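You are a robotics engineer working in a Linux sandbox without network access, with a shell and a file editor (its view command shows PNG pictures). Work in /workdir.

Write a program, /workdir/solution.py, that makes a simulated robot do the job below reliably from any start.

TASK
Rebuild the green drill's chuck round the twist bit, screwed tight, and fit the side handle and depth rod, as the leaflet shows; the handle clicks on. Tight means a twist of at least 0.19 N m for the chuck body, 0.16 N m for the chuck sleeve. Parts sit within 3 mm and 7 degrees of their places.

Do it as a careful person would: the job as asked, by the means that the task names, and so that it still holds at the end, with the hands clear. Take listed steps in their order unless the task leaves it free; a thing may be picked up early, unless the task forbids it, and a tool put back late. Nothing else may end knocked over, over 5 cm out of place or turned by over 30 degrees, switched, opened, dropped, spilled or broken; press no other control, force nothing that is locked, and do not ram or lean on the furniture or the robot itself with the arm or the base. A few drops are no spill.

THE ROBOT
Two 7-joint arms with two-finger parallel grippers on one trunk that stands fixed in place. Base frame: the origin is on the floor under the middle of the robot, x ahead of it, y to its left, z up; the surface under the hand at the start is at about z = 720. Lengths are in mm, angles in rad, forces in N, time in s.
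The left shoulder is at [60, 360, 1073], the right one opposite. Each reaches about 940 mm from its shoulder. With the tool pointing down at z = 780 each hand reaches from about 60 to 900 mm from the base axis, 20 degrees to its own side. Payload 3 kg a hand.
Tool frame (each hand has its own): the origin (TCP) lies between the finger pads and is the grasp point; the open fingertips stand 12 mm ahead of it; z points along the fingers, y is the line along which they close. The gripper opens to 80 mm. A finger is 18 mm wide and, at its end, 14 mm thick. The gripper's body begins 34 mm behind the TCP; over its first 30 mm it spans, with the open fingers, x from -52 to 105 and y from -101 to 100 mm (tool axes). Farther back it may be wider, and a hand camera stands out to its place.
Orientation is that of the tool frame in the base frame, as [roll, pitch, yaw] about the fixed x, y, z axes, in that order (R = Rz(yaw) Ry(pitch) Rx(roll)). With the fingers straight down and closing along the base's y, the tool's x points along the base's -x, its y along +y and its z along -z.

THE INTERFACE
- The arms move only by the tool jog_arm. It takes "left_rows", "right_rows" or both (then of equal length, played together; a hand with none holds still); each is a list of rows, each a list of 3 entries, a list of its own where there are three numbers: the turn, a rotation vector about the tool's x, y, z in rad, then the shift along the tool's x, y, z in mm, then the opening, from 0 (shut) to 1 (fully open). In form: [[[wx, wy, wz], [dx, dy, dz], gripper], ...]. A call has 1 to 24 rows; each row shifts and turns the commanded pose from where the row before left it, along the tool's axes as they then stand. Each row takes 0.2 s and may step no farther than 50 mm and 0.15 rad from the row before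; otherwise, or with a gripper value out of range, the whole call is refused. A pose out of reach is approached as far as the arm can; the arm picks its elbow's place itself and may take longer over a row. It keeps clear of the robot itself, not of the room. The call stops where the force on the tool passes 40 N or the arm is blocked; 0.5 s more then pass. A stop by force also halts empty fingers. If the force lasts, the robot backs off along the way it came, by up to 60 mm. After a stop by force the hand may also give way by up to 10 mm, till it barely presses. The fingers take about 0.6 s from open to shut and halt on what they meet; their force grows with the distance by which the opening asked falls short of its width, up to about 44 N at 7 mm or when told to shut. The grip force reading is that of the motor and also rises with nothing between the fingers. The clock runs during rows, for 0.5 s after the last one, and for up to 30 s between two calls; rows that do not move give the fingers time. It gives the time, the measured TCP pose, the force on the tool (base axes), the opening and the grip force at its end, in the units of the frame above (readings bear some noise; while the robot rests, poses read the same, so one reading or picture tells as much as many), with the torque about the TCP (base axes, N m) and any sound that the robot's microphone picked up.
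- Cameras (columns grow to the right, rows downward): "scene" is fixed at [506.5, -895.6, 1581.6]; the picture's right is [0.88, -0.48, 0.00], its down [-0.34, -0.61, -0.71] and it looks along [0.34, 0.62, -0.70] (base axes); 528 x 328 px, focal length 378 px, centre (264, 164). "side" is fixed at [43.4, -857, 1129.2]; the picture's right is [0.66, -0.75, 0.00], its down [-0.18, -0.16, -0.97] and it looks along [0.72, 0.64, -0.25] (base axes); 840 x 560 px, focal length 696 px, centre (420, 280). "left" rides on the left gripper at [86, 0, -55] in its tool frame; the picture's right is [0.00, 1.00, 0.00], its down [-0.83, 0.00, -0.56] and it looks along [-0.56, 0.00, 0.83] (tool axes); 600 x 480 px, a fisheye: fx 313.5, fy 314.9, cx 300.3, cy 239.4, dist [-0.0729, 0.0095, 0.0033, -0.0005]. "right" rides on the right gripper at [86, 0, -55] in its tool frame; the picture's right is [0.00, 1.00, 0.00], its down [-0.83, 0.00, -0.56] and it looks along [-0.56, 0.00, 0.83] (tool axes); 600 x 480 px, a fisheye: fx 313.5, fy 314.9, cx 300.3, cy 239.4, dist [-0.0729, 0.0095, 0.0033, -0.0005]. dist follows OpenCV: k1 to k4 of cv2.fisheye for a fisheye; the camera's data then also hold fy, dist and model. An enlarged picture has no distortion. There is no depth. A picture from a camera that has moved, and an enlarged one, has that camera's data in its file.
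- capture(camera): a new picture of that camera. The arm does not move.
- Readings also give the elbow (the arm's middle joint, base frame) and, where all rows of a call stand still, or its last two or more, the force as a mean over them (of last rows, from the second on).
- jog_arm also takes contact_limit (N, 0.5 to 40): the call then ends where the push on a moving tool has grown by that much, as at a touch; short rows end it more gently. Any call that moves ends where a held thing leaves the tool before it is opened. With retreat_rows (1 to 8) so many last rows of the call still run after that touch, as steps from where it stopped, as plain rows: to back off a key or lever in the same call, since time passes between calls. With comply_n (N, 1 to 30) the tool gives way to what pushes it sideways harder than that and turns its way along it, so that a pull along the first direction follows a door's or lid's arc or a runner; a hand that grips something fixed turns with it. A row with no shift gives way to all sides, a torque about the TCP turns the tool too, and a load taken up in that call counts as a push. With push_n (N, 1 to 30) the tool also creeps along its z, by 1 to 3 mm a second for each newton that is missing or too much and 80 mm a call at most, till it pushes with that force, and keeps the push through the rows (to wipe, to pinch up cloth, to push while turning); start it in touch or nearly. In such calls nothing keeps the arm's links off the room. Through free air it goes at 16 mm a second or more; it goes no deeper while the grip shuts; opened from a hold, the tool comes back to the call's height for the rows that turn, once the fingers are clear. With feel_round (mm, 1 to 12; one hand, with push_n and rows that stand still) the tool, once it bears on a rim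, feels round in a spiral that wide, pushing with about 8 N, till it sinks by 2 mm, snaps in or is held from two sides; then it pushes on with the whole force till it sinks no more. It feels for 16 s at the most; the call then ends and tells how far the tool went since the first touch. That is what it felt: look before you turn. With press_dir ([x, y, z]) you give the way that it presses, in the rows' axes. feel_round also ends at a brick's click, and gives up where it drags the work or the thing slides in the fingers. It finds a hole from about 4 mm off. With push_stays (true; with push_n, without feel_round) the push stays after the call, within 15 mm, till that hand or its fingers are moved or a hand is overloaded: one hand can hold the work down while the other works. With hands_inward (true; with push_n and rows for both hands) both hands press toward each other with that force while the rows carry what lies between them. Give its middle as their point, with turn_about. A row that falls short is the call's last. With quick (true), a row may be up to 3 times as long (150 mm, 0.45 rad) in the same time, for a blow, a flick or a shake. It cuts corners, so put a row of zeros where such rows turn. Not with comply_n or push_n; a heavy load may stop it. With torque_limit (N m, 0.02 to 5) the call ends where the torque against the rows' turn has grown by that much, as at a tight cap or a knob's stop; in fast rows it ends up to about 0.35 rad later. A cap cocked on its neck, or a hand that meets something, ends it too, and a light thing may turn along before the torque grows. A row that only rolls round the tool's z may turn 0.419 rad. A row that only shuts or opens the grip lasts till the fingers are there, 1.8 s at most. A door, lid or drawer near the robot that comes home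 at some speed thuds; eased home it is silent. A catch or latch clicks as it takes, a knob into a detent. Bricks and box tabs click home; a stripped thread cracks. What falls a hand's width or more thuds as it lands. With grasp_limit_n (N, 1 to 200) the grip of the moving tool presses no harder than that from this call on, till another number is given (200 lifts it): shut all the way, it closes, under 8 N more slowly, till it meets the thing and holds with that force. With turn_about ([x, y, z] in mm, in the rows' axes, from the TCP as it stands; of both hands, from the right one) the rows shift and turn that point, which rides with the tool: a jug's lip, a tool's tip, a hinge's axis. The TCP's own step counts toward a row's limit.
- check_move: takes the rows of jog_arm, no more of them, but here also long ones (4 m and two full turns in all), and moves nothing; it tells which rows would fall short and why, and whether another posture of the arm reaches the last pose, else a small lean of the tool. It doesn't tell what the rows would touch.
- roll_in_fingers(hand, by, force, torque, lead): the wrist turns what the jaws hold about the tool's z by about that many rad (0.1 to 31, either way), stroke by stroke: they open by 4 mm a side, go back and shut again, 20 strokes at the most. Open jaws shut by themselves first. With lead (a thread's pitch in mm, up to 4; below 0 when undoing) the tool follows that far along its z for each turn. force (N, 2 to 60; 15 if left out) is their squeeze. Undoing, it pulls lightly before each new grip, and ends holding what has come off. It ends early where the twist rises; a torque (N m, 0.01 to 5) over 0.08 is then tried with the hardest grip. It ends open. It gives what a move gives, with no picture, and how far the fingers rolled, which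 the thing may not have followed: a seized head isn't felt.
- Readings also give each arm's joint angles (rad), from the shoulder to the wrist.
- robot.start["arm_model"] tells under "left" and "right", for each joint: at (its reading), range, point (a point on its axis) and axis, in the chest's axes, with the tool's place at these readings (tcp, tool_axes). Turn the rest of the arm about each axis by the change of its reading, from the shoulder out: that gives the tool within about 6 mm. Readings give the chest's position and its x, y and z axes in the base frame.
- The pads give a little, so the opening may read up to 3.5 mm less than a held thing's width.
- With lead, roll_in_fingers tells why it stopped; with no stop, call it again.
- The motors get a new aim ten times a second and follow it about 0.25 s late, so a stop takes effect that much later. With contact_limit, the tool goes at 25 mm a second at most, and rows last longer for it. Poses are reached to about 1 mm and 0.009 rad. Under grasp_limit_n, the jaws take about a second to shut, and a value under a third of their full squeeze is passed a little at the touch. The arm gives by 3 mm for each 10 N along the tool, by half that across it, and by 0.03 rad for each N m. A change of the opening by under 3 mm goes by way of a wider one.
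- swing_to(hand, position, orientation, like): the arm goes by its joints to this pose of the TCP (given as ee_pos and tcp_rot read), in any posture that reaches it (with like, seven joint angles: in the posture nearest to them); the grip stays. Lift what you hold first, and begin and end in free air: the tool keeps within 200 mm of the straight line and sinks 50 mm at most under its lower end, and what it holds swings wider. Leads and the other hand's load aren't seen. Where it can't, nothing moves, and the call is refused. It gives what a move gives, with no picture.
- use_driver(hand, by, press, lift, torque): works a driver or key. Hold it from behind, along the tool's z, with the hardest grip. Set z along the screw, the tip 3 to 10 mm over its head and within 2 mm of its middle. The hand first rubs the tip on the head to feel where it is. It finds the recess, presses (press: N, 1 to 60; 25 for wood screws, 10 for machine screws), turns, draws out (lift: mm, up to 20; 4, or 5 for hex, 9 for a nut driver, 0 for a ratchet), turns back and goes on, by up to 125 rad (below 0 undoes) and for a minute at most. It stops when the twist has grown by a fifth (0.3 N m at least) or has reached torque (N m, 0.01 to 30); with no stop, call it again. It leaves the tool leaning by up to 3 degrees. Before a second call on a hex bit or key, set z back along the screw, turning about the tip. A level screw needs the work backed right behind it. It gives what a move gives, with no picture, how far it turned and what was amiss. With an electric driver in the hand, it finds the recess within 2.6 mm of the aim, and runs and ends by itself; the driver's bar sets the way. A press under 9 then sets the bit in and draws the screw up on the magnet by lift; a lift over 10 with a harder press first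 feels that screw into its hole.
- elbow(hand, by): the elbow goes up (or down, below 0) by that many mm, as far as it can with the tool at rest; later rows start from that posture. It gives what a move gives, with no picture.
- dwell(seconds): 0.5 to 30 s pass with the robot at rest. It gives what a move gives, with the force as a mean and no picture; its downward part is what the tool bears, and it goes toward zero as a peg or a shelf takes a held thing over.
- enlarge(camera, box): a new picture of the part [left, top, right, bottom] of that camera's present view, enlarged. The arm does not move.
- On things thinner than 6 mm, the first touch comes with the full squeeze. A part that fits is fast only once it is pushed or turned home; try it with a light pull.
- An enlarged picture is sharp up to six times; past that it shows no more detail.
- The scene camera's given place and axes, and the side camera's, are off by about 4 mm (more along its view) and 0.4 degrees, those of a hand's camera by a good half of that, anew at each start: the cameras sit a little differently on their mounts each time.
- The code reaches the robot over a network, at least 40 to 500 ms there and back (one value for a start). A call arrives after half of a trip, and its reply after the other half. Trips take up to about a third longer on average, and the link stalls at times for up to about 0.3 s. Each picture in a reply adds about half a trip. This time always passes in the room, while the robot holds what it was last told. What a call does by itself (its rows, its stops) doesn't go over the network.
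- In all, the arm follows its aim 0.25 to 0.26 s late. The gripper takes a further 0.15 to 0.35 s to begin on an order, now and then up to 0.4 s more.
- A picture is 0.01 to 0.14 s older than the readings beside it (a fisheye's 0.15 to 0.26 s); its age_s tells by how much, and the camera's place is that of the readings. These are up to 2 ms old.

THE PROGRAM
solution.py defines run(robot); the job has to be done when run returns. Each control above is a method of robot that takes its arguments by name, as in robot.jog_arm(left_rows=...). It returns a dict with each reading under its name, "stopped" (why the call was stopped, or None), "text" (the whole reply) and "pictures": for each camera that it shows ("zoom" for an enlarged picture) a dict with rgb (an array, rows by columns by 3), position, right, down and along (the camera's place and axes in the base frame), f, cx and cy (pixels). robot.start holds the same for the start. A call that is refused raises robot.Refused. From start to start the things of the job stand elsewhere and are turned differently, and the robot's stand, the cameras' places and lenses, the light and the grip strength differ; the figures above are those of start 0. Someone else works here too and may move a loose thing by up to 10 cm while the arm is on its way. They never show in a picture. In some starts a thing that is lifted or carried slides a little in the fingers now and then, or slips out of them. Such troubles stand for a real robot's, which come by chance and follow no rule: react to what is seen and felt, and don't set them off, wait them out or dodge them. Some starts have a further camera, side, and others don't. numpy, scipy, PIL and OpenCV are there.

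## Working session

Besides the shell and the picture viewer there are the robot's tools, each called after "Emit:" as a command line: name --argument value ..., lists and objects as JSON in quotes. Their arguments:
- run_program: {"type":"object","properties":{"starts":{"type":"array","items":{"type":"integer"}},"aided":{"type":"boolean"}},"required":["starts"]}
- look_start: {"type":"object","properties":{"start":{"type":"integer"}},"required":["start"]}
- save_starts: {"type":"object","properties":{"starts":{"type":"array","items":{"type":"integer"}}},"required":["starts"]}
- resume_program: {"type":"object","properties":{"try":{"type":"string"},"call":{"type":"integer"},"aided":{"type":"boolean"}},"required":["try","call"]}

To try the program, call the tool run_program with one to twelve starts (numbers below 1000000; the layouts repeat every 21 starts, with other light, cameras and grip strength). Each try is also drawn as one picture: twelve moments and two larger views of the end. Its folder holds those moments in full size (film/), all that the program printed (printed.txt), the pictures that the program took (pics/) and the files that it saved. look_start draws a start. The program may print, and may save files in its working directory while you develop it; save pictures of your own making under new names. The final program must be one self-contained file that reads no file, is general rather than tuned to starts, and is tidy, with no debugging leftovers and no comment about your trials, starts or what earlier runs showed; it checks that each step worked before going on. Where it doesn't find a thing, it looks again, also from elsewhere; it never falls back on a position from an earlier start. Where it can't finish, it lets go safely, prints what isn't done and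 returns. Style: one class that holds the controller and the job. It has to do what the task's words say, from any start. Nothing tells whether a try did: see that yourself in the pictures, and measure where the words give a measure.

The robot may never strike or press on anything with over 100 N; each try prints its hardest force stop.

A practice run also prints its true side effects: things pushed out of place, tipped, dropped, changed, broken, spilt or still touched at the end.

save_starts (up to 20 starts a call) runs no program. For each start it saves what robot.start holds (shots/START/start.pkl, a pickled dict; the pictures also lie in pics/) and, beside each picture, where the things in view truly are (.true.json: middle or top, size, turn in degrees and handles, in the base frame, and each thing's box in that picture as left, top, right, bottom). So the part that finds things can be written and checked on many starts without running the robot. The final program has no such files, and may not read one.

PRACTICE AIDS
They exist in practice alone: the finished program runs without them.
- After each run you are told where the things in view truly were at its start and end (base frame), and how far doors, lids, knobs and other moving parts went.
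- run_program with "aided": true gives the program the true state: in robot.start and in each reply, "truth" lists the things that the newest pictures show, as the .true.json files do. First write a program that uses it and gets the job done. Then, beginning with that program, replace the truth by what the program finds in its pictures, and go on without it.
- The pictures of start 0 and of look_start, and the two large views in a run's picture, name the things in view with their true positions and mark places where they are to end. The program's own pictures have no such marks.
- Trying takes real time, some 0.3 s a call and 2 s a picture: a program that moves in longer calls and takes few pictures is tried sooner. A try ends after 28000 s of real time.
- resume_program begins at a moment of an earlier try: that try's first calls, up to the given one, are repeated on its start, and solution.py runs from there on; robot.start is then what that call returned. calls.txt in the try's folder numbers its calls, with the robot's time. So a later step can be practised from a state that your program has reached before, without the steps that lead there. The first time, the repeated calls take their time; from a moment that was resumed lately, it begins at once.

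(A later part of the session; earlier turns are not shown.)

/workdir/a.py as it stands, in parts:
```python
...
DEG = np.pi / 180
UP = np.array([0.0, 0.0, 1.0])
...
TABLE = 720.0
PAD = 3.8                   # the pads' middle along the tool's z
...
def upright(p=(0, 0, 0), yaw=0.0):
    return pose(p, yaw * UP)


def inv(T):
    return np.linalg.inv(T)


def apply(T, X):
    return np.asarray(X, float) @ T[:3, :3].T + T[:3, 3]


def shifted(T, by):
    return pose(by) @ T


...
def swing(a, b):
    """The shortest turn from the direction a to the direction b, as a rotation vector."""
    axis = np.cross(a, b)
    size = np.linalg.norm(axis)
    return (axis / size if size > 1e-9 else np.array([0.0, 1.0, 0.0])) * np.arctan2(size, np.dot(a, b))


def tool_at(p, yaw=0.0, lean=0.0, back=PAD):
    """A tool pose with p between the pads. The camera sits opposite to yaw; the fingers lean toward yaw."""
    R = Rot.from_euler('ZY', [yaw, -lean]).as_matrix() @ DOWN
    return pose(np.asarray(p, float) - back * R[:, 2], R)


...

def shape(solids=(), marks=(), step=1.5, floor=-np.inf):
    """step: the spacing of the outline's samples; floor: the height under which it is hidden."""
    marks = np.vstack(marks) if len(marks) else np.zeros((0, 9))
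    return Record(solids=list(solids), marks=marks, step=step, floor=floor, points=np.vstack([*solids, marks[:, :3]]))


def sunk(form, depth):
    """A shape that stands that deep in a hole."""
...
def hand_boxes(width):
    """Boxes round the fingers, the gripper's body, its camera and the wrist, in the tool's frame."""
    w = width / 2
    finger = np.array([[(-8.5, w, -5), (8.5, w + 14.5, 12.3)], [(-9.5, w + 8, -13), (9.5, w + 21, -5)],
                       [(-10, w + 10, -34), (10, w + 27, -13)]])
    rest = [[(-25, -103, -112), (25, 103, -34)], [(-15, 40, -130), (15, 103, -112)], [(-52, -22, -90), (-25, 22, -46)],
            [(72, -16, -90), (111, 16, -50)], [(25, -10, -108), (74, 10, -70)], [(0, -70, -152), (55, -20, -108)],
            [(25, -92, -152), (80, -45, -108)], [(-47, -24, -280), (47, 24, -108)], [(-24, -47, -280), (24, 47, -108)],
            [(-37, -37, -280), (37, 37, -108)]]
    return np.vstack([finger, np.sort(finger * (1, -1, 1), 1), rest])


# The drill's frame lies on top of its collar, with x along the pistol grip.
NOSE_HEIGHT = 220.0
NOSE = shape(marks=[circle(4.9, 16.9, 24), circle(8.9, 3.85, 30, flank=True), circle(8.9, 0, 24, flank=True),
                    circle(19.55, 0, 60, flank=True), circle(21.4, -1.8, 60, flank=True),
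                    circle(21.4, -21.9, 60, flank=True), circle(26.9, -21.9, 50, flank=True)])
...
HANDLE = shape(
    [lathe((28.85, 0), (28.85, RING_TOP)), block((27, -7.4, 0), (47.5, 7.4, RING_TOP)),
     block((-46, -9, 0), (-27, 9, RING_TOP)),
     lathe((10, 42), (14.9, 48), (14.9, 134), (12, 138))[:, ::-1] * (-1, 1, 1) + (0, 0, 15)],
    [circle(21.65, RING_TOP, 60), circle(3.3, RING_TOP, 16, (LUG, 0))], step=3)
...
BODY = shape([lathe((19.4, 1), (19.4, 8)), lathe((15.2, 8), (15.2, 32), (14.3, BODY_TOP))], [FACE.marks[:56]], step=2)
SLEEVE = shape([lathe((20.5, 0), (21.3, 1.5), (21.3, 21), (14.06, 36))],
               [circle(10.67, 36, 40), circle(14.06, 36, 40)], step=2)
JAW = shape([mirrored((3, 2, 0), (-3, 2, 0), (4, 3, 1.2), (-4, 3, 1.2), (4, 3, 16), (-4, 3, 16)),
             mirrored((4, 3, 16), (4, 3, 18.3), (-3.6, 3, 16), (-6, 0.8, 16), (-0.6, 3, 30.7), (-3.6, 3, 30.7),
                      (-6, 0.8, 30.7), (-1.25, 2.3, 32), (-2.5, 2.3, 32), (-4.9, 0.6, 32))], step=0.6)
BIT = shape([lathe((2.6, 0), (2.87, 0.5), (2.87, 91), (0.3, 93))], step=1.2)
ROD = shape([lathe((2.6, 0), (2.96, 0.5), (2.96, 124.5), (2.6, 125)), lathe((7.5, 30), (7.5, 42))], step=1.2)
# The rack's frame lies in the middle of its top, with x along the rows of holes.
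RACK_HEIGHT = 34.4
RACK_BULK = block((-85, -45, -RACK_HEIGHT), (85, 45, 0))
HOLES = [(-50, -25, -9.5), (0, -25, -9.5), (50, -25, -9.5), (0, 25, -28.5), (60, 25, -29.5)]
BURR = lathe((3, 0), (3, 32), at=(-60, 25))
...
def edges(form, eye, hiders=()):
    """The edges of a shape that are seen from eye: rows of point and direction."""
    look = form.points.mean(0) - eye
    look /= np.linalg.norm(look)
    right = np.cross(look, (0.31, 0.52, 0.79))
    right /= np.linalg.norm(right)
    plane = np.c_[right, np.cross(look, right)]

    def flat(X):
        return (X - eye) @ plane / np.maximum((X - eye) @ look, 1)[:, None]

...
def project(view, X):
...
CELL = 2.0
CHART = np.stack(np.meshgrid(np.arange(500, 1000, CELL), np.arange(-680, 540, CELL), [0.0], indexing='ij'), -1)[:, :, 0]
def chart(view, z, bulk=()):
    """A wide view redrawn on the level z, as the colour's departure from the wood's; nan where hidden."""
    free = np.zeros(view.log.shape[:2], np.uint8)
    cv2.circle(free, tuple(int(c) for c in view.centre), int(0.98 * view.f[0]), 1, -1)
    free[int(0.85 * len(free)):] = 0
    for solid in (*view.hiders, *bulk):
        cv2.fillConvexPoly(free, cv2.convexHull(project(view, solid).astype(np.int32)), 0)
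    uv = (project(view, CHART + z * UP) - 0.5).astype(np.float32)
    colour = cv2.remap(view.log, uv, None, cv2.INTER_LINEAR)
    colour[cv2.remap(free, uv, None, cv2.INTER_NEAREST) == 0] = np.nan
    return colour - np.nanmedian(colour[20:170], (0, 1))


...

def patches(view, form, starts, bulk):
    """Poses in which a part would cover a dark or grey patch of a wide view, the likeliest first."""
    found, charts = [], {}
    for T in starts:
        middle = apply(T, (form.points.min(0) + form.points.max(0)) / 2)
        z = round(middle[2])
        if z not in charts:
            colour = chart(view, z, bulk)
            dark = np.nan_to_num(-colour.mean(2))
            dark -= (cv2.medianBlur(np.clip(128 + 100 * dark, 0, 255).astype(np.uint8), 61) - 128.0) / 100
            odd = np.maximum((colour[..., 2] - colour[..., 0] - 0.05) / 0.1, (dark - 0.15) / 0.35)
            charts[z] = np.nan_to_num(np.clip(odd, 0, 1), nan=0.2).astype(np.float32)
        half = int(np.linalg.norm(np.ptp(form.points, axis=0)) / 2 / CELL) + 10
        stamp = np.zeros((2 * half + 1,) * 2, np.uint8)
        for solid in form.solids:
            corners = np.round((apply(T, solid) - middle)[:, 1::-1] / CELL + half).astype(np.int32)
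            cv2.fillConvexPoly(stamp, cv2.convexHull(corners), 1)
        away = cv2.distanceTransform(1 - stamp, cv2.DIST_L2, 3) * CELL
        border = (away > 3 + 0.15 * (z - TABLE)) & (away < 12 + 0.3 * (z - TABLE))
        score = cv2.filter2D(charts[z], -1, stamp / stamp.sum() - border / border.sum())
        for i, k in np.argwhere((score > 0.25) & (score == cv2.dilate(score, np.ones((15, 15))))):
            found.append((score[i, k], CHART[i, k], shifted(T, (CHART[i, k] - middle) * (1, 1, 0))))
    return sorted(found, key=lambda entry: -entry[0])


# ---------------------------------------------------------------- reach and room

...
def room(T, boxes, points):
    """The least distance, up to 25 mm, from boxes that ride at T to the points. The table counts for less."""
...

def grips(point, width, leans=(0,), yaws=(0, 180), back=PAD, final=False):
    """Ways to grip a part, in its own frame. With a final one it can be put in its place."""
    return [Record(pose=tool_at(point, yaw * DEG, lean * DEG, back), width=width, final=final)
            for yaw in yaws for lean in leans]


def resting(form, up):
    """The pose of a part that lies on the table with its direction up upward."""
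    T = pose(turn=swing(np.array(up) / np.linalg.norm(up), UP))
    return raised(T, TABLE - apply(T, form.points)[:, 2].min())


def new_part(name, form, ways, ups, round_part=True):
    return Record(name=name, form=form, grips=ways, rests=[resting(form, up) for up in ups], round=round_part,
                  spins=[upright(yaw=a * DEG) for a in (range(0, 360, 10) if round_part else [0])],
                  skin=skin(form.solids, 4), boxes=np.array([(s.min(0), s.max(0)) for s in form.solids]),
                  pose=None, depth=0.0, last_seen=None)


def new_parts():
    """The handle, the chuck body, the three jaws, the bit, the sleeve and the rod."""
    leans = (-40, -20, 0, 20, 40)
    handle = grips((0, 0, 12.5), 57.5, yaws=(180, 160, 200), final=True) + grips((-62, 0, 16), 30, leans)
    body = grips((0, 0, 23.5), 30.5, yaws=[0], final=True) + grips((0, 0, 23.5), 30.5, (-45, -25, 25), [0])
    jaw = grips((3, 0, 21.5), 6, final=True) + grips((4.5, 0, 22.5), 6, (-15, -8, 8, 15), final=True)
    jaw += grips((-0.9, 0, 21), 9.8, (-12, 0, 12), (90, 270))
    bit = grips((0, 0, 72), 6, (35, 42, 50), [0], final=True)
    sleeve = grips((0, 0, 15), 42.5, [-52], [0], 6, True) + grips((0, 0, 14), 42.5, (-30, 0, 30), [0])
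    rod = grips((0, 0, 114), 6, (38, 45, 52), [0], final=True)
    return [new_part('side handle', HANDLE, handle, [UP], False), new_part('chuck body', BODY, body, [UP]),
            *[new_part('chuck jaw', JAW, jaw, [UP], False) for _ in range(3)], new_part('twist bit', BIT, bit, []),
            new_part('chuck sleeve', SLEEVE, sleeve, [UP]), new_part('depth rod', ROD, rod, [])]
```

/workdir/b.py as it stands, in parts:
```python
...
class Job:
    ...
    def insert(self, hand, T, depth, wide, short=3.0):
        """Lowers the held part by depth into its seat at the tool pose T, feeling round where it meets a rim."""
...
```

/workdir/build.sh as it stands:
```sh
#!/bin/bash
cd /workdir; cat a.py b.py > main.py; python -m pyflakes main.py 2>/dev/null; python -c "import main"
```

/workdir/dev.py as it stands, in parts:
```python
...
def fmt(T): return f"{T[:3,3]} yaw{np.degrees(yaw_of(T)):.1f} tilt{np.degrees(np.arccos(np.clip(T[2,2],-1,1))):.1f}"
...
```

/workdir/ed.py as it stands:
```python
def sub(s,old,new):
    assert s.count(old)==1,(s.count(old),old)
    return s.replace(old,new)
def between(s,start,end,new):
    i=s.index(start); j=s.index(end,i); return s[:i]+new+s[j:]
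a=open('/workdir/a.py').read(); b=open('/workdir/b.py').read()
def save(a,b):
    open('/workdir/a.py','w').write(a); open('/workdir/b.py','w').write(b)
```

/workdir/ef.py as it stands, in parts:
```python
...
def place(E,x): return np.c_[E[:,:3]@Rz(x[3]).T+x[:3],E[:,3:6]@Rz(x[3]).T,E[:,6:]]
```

```bash
cd /workdir && cat > /tmp/e.py <<'E'
import sys; sys.path.insert(0,'/workdir')
from ed import *
a=sub(a,"""            [(72, -16, -90), (111, 16, -50)], [(25, -10, -108), (74, 10, -70)], [(0, -70, -152), (55, -20, -108)],
            [(25, -92, -152), (80, -45, -108)], [(-47, -24, -280), (47, 24, -108)], [(-24, -47, -280), (24, 47, -108)],
            [(-37, -37, -280), (37, 37, -108)]]""",
"""            [(72, -16, -90), (96, 16, -49.5)], [(96, -16, -90), (111, 16, -64)], [(25, -10, -108), (74, 10, -70)],
            [(0, -70, -152), (55, -20, -108)], [(25, -92, -152), (80, -45, -108)], [(-47, -24, -280), (47, 24, -108)],
            [(-24, -47, -280), (24, 47, -108)], [(-37, -37, -280), (37, 37, -108)]]""")
a=sub(a,"RACK_HEIGHT = 34.4","RACK_HEIGHT = 34.0")
a=sub(a,"HOLES = [(-50, -25, -9.5), (0, -25, -9.5), (50, -25, -9.5), (0, 25, -28.5), (60, 25, -29.5)]","HOLES = [(-50, -25, -9), (0, -25, -9), (50, -25, -9), (0, 25, -28), (60, 25, -29)]")
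a=sub(a,"""NOSE_HEIGHT = 220.0
""","""NOSE_HEIGHT = 220.0
LANE, TABLE_EDGE = -125.0, -250.0       # along the drill's y: the open strip in front of it, and where the table ends
""")
a=sub(a,"""def shape(solids=(), marks=(), step=1.5, floor=-np.inf):
    \"\"\"step: the spacing of the outline's samples; floor: the height under which it is hidden.\"\"\"
    marks = np.vstack(marks) if len(marks) else np.zeros((0, 9))
    return Record(solids=list(solids), marks=marks, step=step, floor=floor, points=np.vstack([*solids, marks[:, :3]]))
""","""def shape(solids=(), marks=(), step=1.5, floor=-np.inf):
    \"\"\"step: the spacing of the outline's samples; floor: the height under which it is hidden.\"\"\"
    marks = np.vstack(marks) if len(marks) else np.zeros((0, 9))
    points = np.vstack([*solids, marks[:, :3]])
    return Record(solids=list(solids), marks=marks, step=step, floor=floor, points=points,
                  middle=(points.min(0) + points.max(0)) / 2, size=np.ptp(points, axis=0).max())
""")
a=a.replace("form.points.mean(0)","form.middle")
a=sub(a,"""    \"\"\"A wide view redrawn on the level z, as the colour's departure from the wood's; nan where hidden.\"\"\"""","""    \"\"\"A wide view redrawn on the heights z, as the colour's departure from the wood's; nan where hidden.\"\"\"""")
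a=sub(a,"uv = (project(view, CHART + z * UP) - 0.5).astype(np.float32)","uv = (project(view, CHART + np.multiply.outer(z, UP)) - 0.5).astype(np.float32)")
a=between(a,"def patches(","# ---------------------------------------------------------------- reach and room",'''def patches(view, form, starts, bulk, ground):
    """Poses in which a part would cover a dark or grey patch of a wide view, with their scores.

    ground: for each cell of the chart, how far over the table a part would lie there; nan where it can't."""
    found, charts = [], {}
    for T in starts:
        middle = apply(T, form.middle)
        z = round(middle[2])
        if z not in charts:
            colour = chart(view, z + np.nan_to_num(ground), bulk)
            colour[np.isnan(ground)] = np.nan
            dark = np.nan_to_num(-colour.mean(2))
            dark -= (cv2.medianBlur(np.clip(128 + 100 * dark, 0, 255).astype(np.uint8), 61) - 128.0) / 100
            odd = np.maximum((colour[..., 2] - colour[..., 0] - 0.05) / 0.1, (dark - 0.15) / 0.35)
            charts[z] = np.nan_to_num(np.clip(odd, 0, 1), nan=0.2).astype(np.float32)
        half = int(np.linalg.norm(np.ptp(form.points, axis=0)) / 2 / CELL) + 10
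        stamp = np.zeros((2 * half + 1,) * 2, np.uint8)
        for solid in form.solids:
            corners = np.round((apply(T, solid) - middle)[:, 1::-1] / CELL + half).astype(np.int32)
            cv2.fillConvexPoly(stamp, cv2.convexHull(corners), 1)
        away = cv2.distanceTransform(1 - stamp, cv2.DIST_L2, 3) * CELL
        border = (away > 3 + 0.15 * (z - TABLE)) & (away < 12 + 0.3 * (z - TABLE))
        score = cv2.filter2D(charts[z], -1, stamp / stamp.sum() - border / border.sum()) + 0 * ground
        score = np.nan_to_num(score)
        for i, k in np.argwhere((score > 0.25) & (score == cv2.dilate(score, np.ones((15, 15))))):
            found.append((score[i, k], shifted(T, CHART[i, k] - middle * (1, 1, 0) + ground[i, k] * UP)))
    return found


''')
a=between(a,"def grips(","def resting(",'''def grips(point, width, leans=(0,), yaws=(0, 180), back=PAD, final=False):
    """Ways to grip a part, in its own frame. With a final one it can be put in its place."""
    return [Record(pose=tool_at(point, yaw * DEG, lean * DEG, back), width=width, final=final)
            for yaw in yaws for lean in leans]


''')
a=a[:a.index("def resting(")]+'''def resting(form, up):
    """The pose of a part on the table with its direction up upward and its middle over the origin."""
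    T = pose(turn=swing(np.array(up) / np.linalg.norm(up), UP))
    T = upright(yaw=-np.arctan2(T[1, 2], T[0, 2]) if T[2, 2] < 0.9 else 0) @ T
    return shifted(T, (*-apply(T, form.middle)[:2], TABLE - apply(T, form.points)[:, 2].min()))


def low_grips(rest, point, width, leans=(-52, -30, 0, 30), final=False):
    """Grips on a thin part that lies in the pose rest: the fingertips reach the table beside the point."""
    found = []
    for yaw, lean in product((0, 180), leans):
        T = tool_at((0, 0, 0), yaw * DEG, lean * DEG)
        corner = apply(T, (8.5 * np.sign(lean), 0, 12.3))
        T = inv(rest) @ shifted(T, (*apply(rest, point)[:2], TABLE + 0.3) - corner)
        found.append(Record(pose=T, width=width, final=final and T[2, 2] < 0.1))
    return found


def new_part(name, form, ways, rests, round_part=True):
    return Record(name=name, form=form, grips=ways, rests=rests, round=round_part,
                  spins=[upright(yaw=a * DEG) for a in (range(0, 360, 10) if round_part else [0])],
                  skin=skin(form.solids, 4), boxes=np.array([(s.min(0), s.max(0)) for s in form.solids]),
                  pose=None, depth=0.0, hole=None, seat=None, seated=False, last_seen=None)


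def new_parts():
    """The handle, the chuck body, the three jaws, the bit, the sleeve and the rod."""
    handle = grips((0, 0, 12.5), 57.5, yaws=(180, 160, 200), final=True)
    handle += grips((0, 0, 13), 57.5, (-25, 25), final=True) + grips((0, 0, 12.5), 57.5, yaws=(130, 230, 50, -50))
    handle += grips((-62, 0, 16), 30, (-45, -20, 0, 20, 40)) + grips((-118, 0, 16), 30, (-45, 0, 30))
    body = grips((0, 0, 23.5), 30.5, (0, 48), [0], final=True)
    body += grips((0, 0, 23.5), 30.5, (-45, -25, 25, -100, 100, -70, 70), [0])
    sleeve = grips((0, 0, 15), 42.5, [-52], [0], 6, True) + grips((0, 0, 14), 42.5, (-30, 0, 30, -90, 90), [0])
    sleeve += grips((0, 0, 15), 42.5, [38], [0], 6) + grips((3, 0, 14), 42.5, [-52], [0], 6, True)
    jaw = grips((3, 0, 21.5), 6, final=True) + grips((4.5, 0, 22.5), 6, (-15, -8, 8, 15), final=True)
    jaw += grips((-0.9, 0, 21), 9.8, (-12, 0, 12), (90, 270))
    jaw_rests = [resting(JAW, up) for up in (UP, (0, 1, 0), (0, -1, 0), (-1, 0, 0), (1, 0, 0.135))]
    for rest, width in zip(jaw_rests[1:], (9.8, 9.8, 6, 6)):
        jaw += low_grips(rest, (-0.9, 0, 16.5), width)
    bit_rest, rod_rest = resting(BIT, (1, 0, 0)), resting(ROD, (1, 0, 0.055))
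    bit = grips((0, 0, 72), 6, (35, 42, 50), [0], final=True) + low_grips(bit_rest, (0, 0, 66), 6, final=True)
    rod = grips((0, 0, 114), 6, (38, 45, 52), [0], final=True) + low_grips(rod_rest, (0, 0, 106), 6, final=True)
    return [new_part('side handle', HANDLE, handle, [resting(HANDLE, UP)], False),
            new_part('chuck body', BODY, body, [resting(BODY, up) for up in (UP, (1, 0, -0.175))]),
            *[new_part('chuck jaw', JAW, jaw, jaw_rests, False) for _ in range(3)],
            new_part('twist bit', BIT, bit, [bit_rest]),
            new_part('chuck sleeve', SLEEVE, sleeve, [resting(SLEEVE, up) for up in (UP, (1, 0, 0))]),
            new_part('depth rod', ROD, rod, [rod_rest])]
'''
save(a,b)
E
python /tmp/e.py && ./build.sh && python - <<'E'
from dev import *
for p in new_parts():
    print(p.name,len(p.grips))
    for r in p.rests:
        print('  rest',fmt(r),r[:3,2])
        for i,g in enumerate(p.grips):
            T=r@g.pose
            if T[2,2]<-.5 and abs(T[2,1])<.15:
                fr=room(T,hand_boxes(g.width+22),np.zeros((1,3)))
                print('     ',i,g.final,'lean %.0f'%(np.degrees(np.arccos(-T[2,2]))*(-1 if T[2,0]>0 else 1)),'h%.1f'%(T[2,3]-720),'room%.1f'%fr, end=';')
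        print()
E
```

```text
side handle 27
  rest [ 45.25   0.   720.  ] yaw0.0 tilt0.0 [0. 0. 1.]
      0 True lean 0 h16.3 room4.6;      1 True lean 0 h16.3 room4.6;      2 True lean 0 h16.3 room4.6;      3 True lean -25 h16.4 room3.7;      4 True lean 25 h16.4 room3.7;      5 True lean -25 h16.4 room3.7;      6 True lean 25 h16.4 room3.7;      7 False lean 0 h16.3 room4.6;      8 False lean 0 h16.3 room4.6;      9 False lean 0 h16.3 room4.6;      10 False lean 0 h16.3 room4.6;      11 False lean -45 h18.7 room4.6;      12 False lean -20 h19.6 room5.0;      13 False lean 0 h19.8 room6.0;      14 False lean 20 h19.6 room5.0;      15 False lean 40 h18.9 room1.0;      16 False lean -45 h18.7 room4.6;      17 False lean -20 h19.6 room5.0;      18 False lean 0 h19.8 room6.0;      19 False lean 20 h19.6 room5.0;      20 False lean 40 h18.9 room1.0;      21 False lean -45 h18.7 room4.6;      22 False lean 0 h19.8 room6.0;      23 False lean 30 h19.3 room4.8;      24 False lean -45 h18.7 room4.6;      25 False lean 0 h19.8 room6.0;      26 False lean 30 h19.3 room4.8;
chuck body 9
  rest [  0.   0. 719.] yaw0.0 tilt0.0 [0. 0. 1.]
      0 True lean 0 h26.3 room8.6;      1 True lean 48 h25.0 room-2.8;      2 False lean -45 h25.2 room7.2;      3 False lean -25 h25.9 room7.5;      4 False lean 25 h25.9 room7.5;
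  rest [-16.75   0.   740.49] yaw-0.0 tilt99.9 [ 0.99 -0.   -0.17]
      2 False lean 55 h18.6 room-11.2;      5 False lean -0 h20.2 room6.2;      7 False lean 30 h19.7 room4.9;
chuck jaw 48
  rest [  1.   0. 720.] yaw0.0 tilt0.0 [0. 0. 1.]
      0 True lean 0 h25.3 room8.2;      1 True lean 0 h25.3 room8.2;      2 True lean -15 h26.2 room7.8;      3 True lean -8 h26.3 room8.2;      4 True lean 8 h26.3 room8.2;      5 True lean 15 h26.2 room7.8;      6 True lean -15 h26.2 room7.8;      7 True lean -8 h26.3 room8.2;      8 True lean 8 h26.3 room8.2;      9 True lean 15 h26.2 room7.8;      10 False lean -12 h24.7 room7.4;      11 False lean 0 h24.8 room8.0;      12 False lean 12 h24.7 room7.4;      13 False lean -12 h24.7 room7.4;      14 False lean 0 h24.8 room8.0;      15 False lean 12 h24.7 room7.4;      16 False lean 38 h21.0 room3.3;      17 False lean 60 h15.3 room-16.5;      23 False lean -60 h15.3 room0.3;      24 False lean 38 h21.0 room3.3;      25 False lean 60 h15.3 room-16.5;      31 False lean -60 h15.3 room0.3;      32 False lean 38 h21.0 room3.3;      33 False lean 60 h15.3 room-16.5;      39 False lean -60 h15.3 room0.3;      40 False lean 30 h22.2 room5.9;      41 False lean 52 h16.6 room-9.8;      47 False lean -52 h16.6 room4.0;
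  rest [-16.   1. 723.] yaw90.0 tilt90.0 [ 1. -0.  0.]
      16 False lean -52 h14.6 room3.1;      17 False lean -30 h15.2 room3.1;      18 False lean 0 h12.6 room3.1;      19 False lean 30 h15.2 room3.1;      20 False lean -52 h14.6 room3.1;      21 False lean -30 h15.2 room3.1;      22 False lean 0 h12.6 room3.1;      23 False lean 30 h15.2 room3.1;
  rest [-16.  -1. 723.] yaw-90.0 tilt90.0 [1. 0. 0.]
      24 False lean -52 h14.6 room3.1;      25 False lean -30 h15.2 room3.1;      26 False lean 0 h12.6 room3.1;      27 False lean 30 h15.2 room3.1;      28 False lean -52 h14.6 room3.1;      29 False lean -30 h15.2 room3.1;      30 False lean 0 h12.6 room3.1;      31 False lean 30 h15.2 room3.1;
  rest [-16.   0. 724.] yaw0.0 tilt90.0 [1. 0. 0.]
      32 False lean -52 h14.6 room3.1;      33 False lean -30 h15.2 room3.1;      34 False lean 0 h12.6 room3.1;      35 False lean 30 h15.2 room3.1;      36 False lean -52 h14.6 room3.1;      37 False lean -30 h15.2 room3.1;      38 False lean 0 h12.6 room3.1;      39 False lean 30 h15.2 room3.1;
  rest [-15.99   0.   723.81] yaw180.0 tilt82.3 [ 0.99 -0.    0.13]
      40 False lean -52 h14.6 room3.1;      41 False lean -30 h15.2 room3.1;      42 False lean 0 h12.6 room3.1;      43 False lean 30 h15.2 room3.1;      44 False lean -52 h14.6 room3.1;      45 False lean -30 h15.2 room3.1;      46 False lean -0 h12.6 room3.1;      47 False lean 30 h15.2 room3.1;
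chuck jaw 48
  rest [  1.   0. 720.] yaw0.0 tilt0.0 [0. 0. 1.]
      0 True lean 0 h25.3 room8.2;      1 True lean 0 h25.3 room8.2;      2 True lean -15 h26.2 room7.8;      3 True lean -8 h26.3 room8.2;      4 True lean 8 h26.3 room8.2;      5 True lean 15 h26.2 room7.8;      6 True lean -15 h26.2 room7.8;      7 True lean -8 h26.3 room8.2;      8 True lean 8 h26.3 room8.2;      9 True lean 15 h26.2 room7.8;      10 False lean -12 h24.7 room7.4;      11 False lean 0 h24.8 room8.0;      12 False lean 12 h24.7 room7.4;      13 False lean -12 h24.7 room7.4;      14 False lean 0 h24.8 room8.0;      15 False lean 12 h24.7 room7.4;      16 False lean 38 h21.0 room3.3;      17 False lean 60 h15.3 room-16.5;      23 False lean -60 h15.3 room0.3;      24 False lean 38 h21.0 room3.3;      25 False lean 60 h15.3 room-16.5;      31 False lean -60 h15.3 room0.3;      32 False lean 38 h21.0 room3.3;      33 False lean 60 h15.3 room-16.5;      39 False lean -60 h15.3 room0.3;      40 False lean 30 h22.2 room5.9;      41 False lean 52 h16.6 room-9.8;      47 False lean -52 h16.6 room4.0;
  rest [-16.   1. 723.] yaw90.0 tilt90.0 [ 1. -0.  0.]
      16 False lean -52 h14.6 room3.1;      17 False lean -30 h15.2 room3.1;      18 False lean 0 h12.6 room3.1;      19 False lean 30 h15.2 room3.1;      20 False lean -52 h14.6 room3.1;      21 False lean -30 h15.2 room3.1;      22 False lean 0 h12.6 room3.1;      23 False lean 30 h15.2 room3.1;
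  rest [-16.  -1. 723.] yaw-90.0 tilt90.0 [1. 0. 0.]
      24 False lean -52 h14.6 room3.1;      25 False lean -30 h15.2 room3.1;      26 False lean 0 h12.6 room3.1;      27 False lean 30 h15.2 room3.1;      28 False lean -52 h14.6 room3.1;      29 False lean -30 h15.2 room3.1;      30 False lean 0 h12.6 room3.1;      31 False lean 30 h15.2 room3.1;
  rest [-16.   0. 724.] yaw0.0 tilt90.0 [1. 0. 0.]
      32 False lean -52 h14.6 room3.1;      33 False lean -30 h15.2 room3.1;      34 False lean 0 h12.6 room3.1;      35 False lean 30 h15.2 room3.1;      36 False lean -52 h14.6 room3.1;      37 False lean -30 h15.2 room3.1;      38 False lean 0 h12.6 room3.1;      39 False lean 30 h15.2 room3.1;
  rest [-15.99   0.   723.81] yaw180.0 tilt82.3 [ 0.99 -0.    0.13]
      40 False lean -52 h14.6 room3.1;      41 False lean -30 h15.2 room3.1;      42 False lean 0 h12.6 room3.1;      43 False lean 30 h15.2 room3.1;      44 False lean -52 h14.6 room3.1;      45 False lean -30 h15.2 room3.1;      46 False lean -0 h12.6 room3.1;      47 False lean 30 h15.2 room3.1;
chuck jaw 48
  rest [  1.   0. 720.] yaw0.0 tilt0.0 [0. 0. 1.]
      0 True lean 0 h25.3 room8.2;      1 True lean 0 h25.3 room8.2;      2 True lean -15 h26.2 room7.8;      3 True lean -8 h26.3 room8.2;      4 True lean 8 h26.3 room8.2;      5 True lean 15 h26.2 room7.8;      6 True lean -15 h26.2 room7.8;      7 True lean -8 h26.3 room8.2;      8 True lean 8 h26.3 room8.2;      9 True lean 15 h26.2 room7.8;      10 False lean -12 h24.7 room7.4;      11 False lean 0 h24.8 room8.0;      12 False lean 12 h24.7 room7.4;      13 False lean -12 h24.7 room7.4;      14 False lean 0 h24.8 room8.0;      15 False lean 12 h24.7 room7.4;      16 False lean 38 h21.0 room3.3;      17 False lean 60 h15.3 room-16.5;      23 False lean -60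 h15.3 room0.3;      24 False lean 38 h21.0 room3.3;      25 False lean 60 h15.3 room-16.5;      31 False lean -60 h15.3 room0.3;      32 False lean 38 h21.0 room3.3;      33 False lean 60 h15.3 room-16.5;      39 False lean -60 h15.3 room0.3;      40 False lean 30 h22.2 room5.9;      41 False lean 52 h16.6 room-9.8;      47 False lean -52 h16.6 room4.0;
  rest [-16.   1. 723.] yaw90.0 tilt90.0 [ 1. -0.  0.]
      16 False lean -52 h14.6 room3.1;      17 False lean -30 h15.2 room3.1;      18 False lean 0 h12.6 room3.1;      19 False lean 30 h15.2 room3.1;      20 False lean -52 h14.6 room3.1;      21 False lean -30 h15.2 room3.1;      22 False lean 0 h12.6 room3.1;      23 False lean 30 h15.2 room3.1;
  rest [-16.  -1. 723.] yaw-90.0 tilt90.0 [1. 0. 0.]
      24 False lean -52 h14.6 room3.1;      25 False lean -30 h15.2 room3.1;      26 False lean 0 h12.6 room3.1;      27 False lean 30 h15.2 room3.1;      28 False lean -52 h14.6 room3.1;      29 False lean -30 h15.2 room3.1;      30 False lean 0 h12.6 room3.1;      31 False lean 30 h15.2 room3.1;
  rest [-16.   0. 724.] yaw0.0 tilt90.0 [1. 0. 0.]
      32 False lean -52 h14.6 room3.1;      33 False lean -30 h15.2 room3.1;      34 False lean 0 h12.6 room3.1;      35 False lean 30 h15.2 room3.1;      36 False lean -52 h14.6 room3.1;      37 False lean -30 h15.2 room3.1;      38 False lean 0 h12.6 room3.1;      39 False lean 30 h15.2 room3.1;
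  rest [-15.99   0.   723.81] yaw180.0 tilt82.3 [ 0.99 -0.    0.13]
      40 False lean -52 h14.6 room3.1;      41 False lean -30 h15.2 room3.1;      42 False lean 0 h12.6 room3.1;      43 False lean 30 h15.2 room3.1;      44 False lean -52 h14.6 room3.1;      45 False lean -30 h15.2 room3.1;      46 False lean -0 h12.6 room3.1;      47 False lean 30 h15.2 room3.1;
twist bit 11
  rest [-46.5    0.   722.87] yaw180.0 tilt90.0 [ 1. -0.  0.]
      3 True lean -52 h14.6 room3.1;      4 True lean -30 h15.2 room3.1;      5 True lean 0 h12.6 room3.1;      6 False lean 30 h15.2 room3.1;      7 False lean -52 h14.6 room3.1;      8 False lean -30 h15.2 room3.1;      9 True lean 0 h12.6 room3.1;      10 True lean 30 h15.2 room3.1;
chuck sleeve 8
  rest [  0.   0. 720.] yaw0.0 tilt0.0 [0. 0. 1.]
      0 True lean -52 h18.7 room4.8;      1 False lean -30 h17.3 room4.0;      2 False lean 0 h17.8 room5.2;      3 False lean 30 h17.3 room4.0;      6 False lean 38 h19.7 room2.9;      7 True lean -52 h17.7 room4.4;
  rest [-18.    0.  741.3] yaw180.0 tilt90.0 [ 1. -0.  0.]
      0 True lean 38 h26.0 room5.4;      1 False lean 60 h23.2 room-13.4;      4 False lean 0 h25.1 room8.1;      7 True lean 38 h29.0 room6.6;
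depth rod 11
  rest [-62.41   0.   725.84] yaw180.0 tilt86.9 [ 1.   -0.    0.05]
      3 True lean -52 h14.6 room3.1;      4 True lean -30 h15.2 room3.1;      5 True lean nan h12.6 room3.1;      6 False lean 30 h15.2 room3.1;      7 False lean -52 h14.6 room3.1;      8 False lean -30 h15.2 room3.1;      9 True lean nan h12.6 room3.1;      10 True lean 30 h15.2 room3.1;<stdin>:10: RuntimeWarning: invalid value encountered in arccos
```

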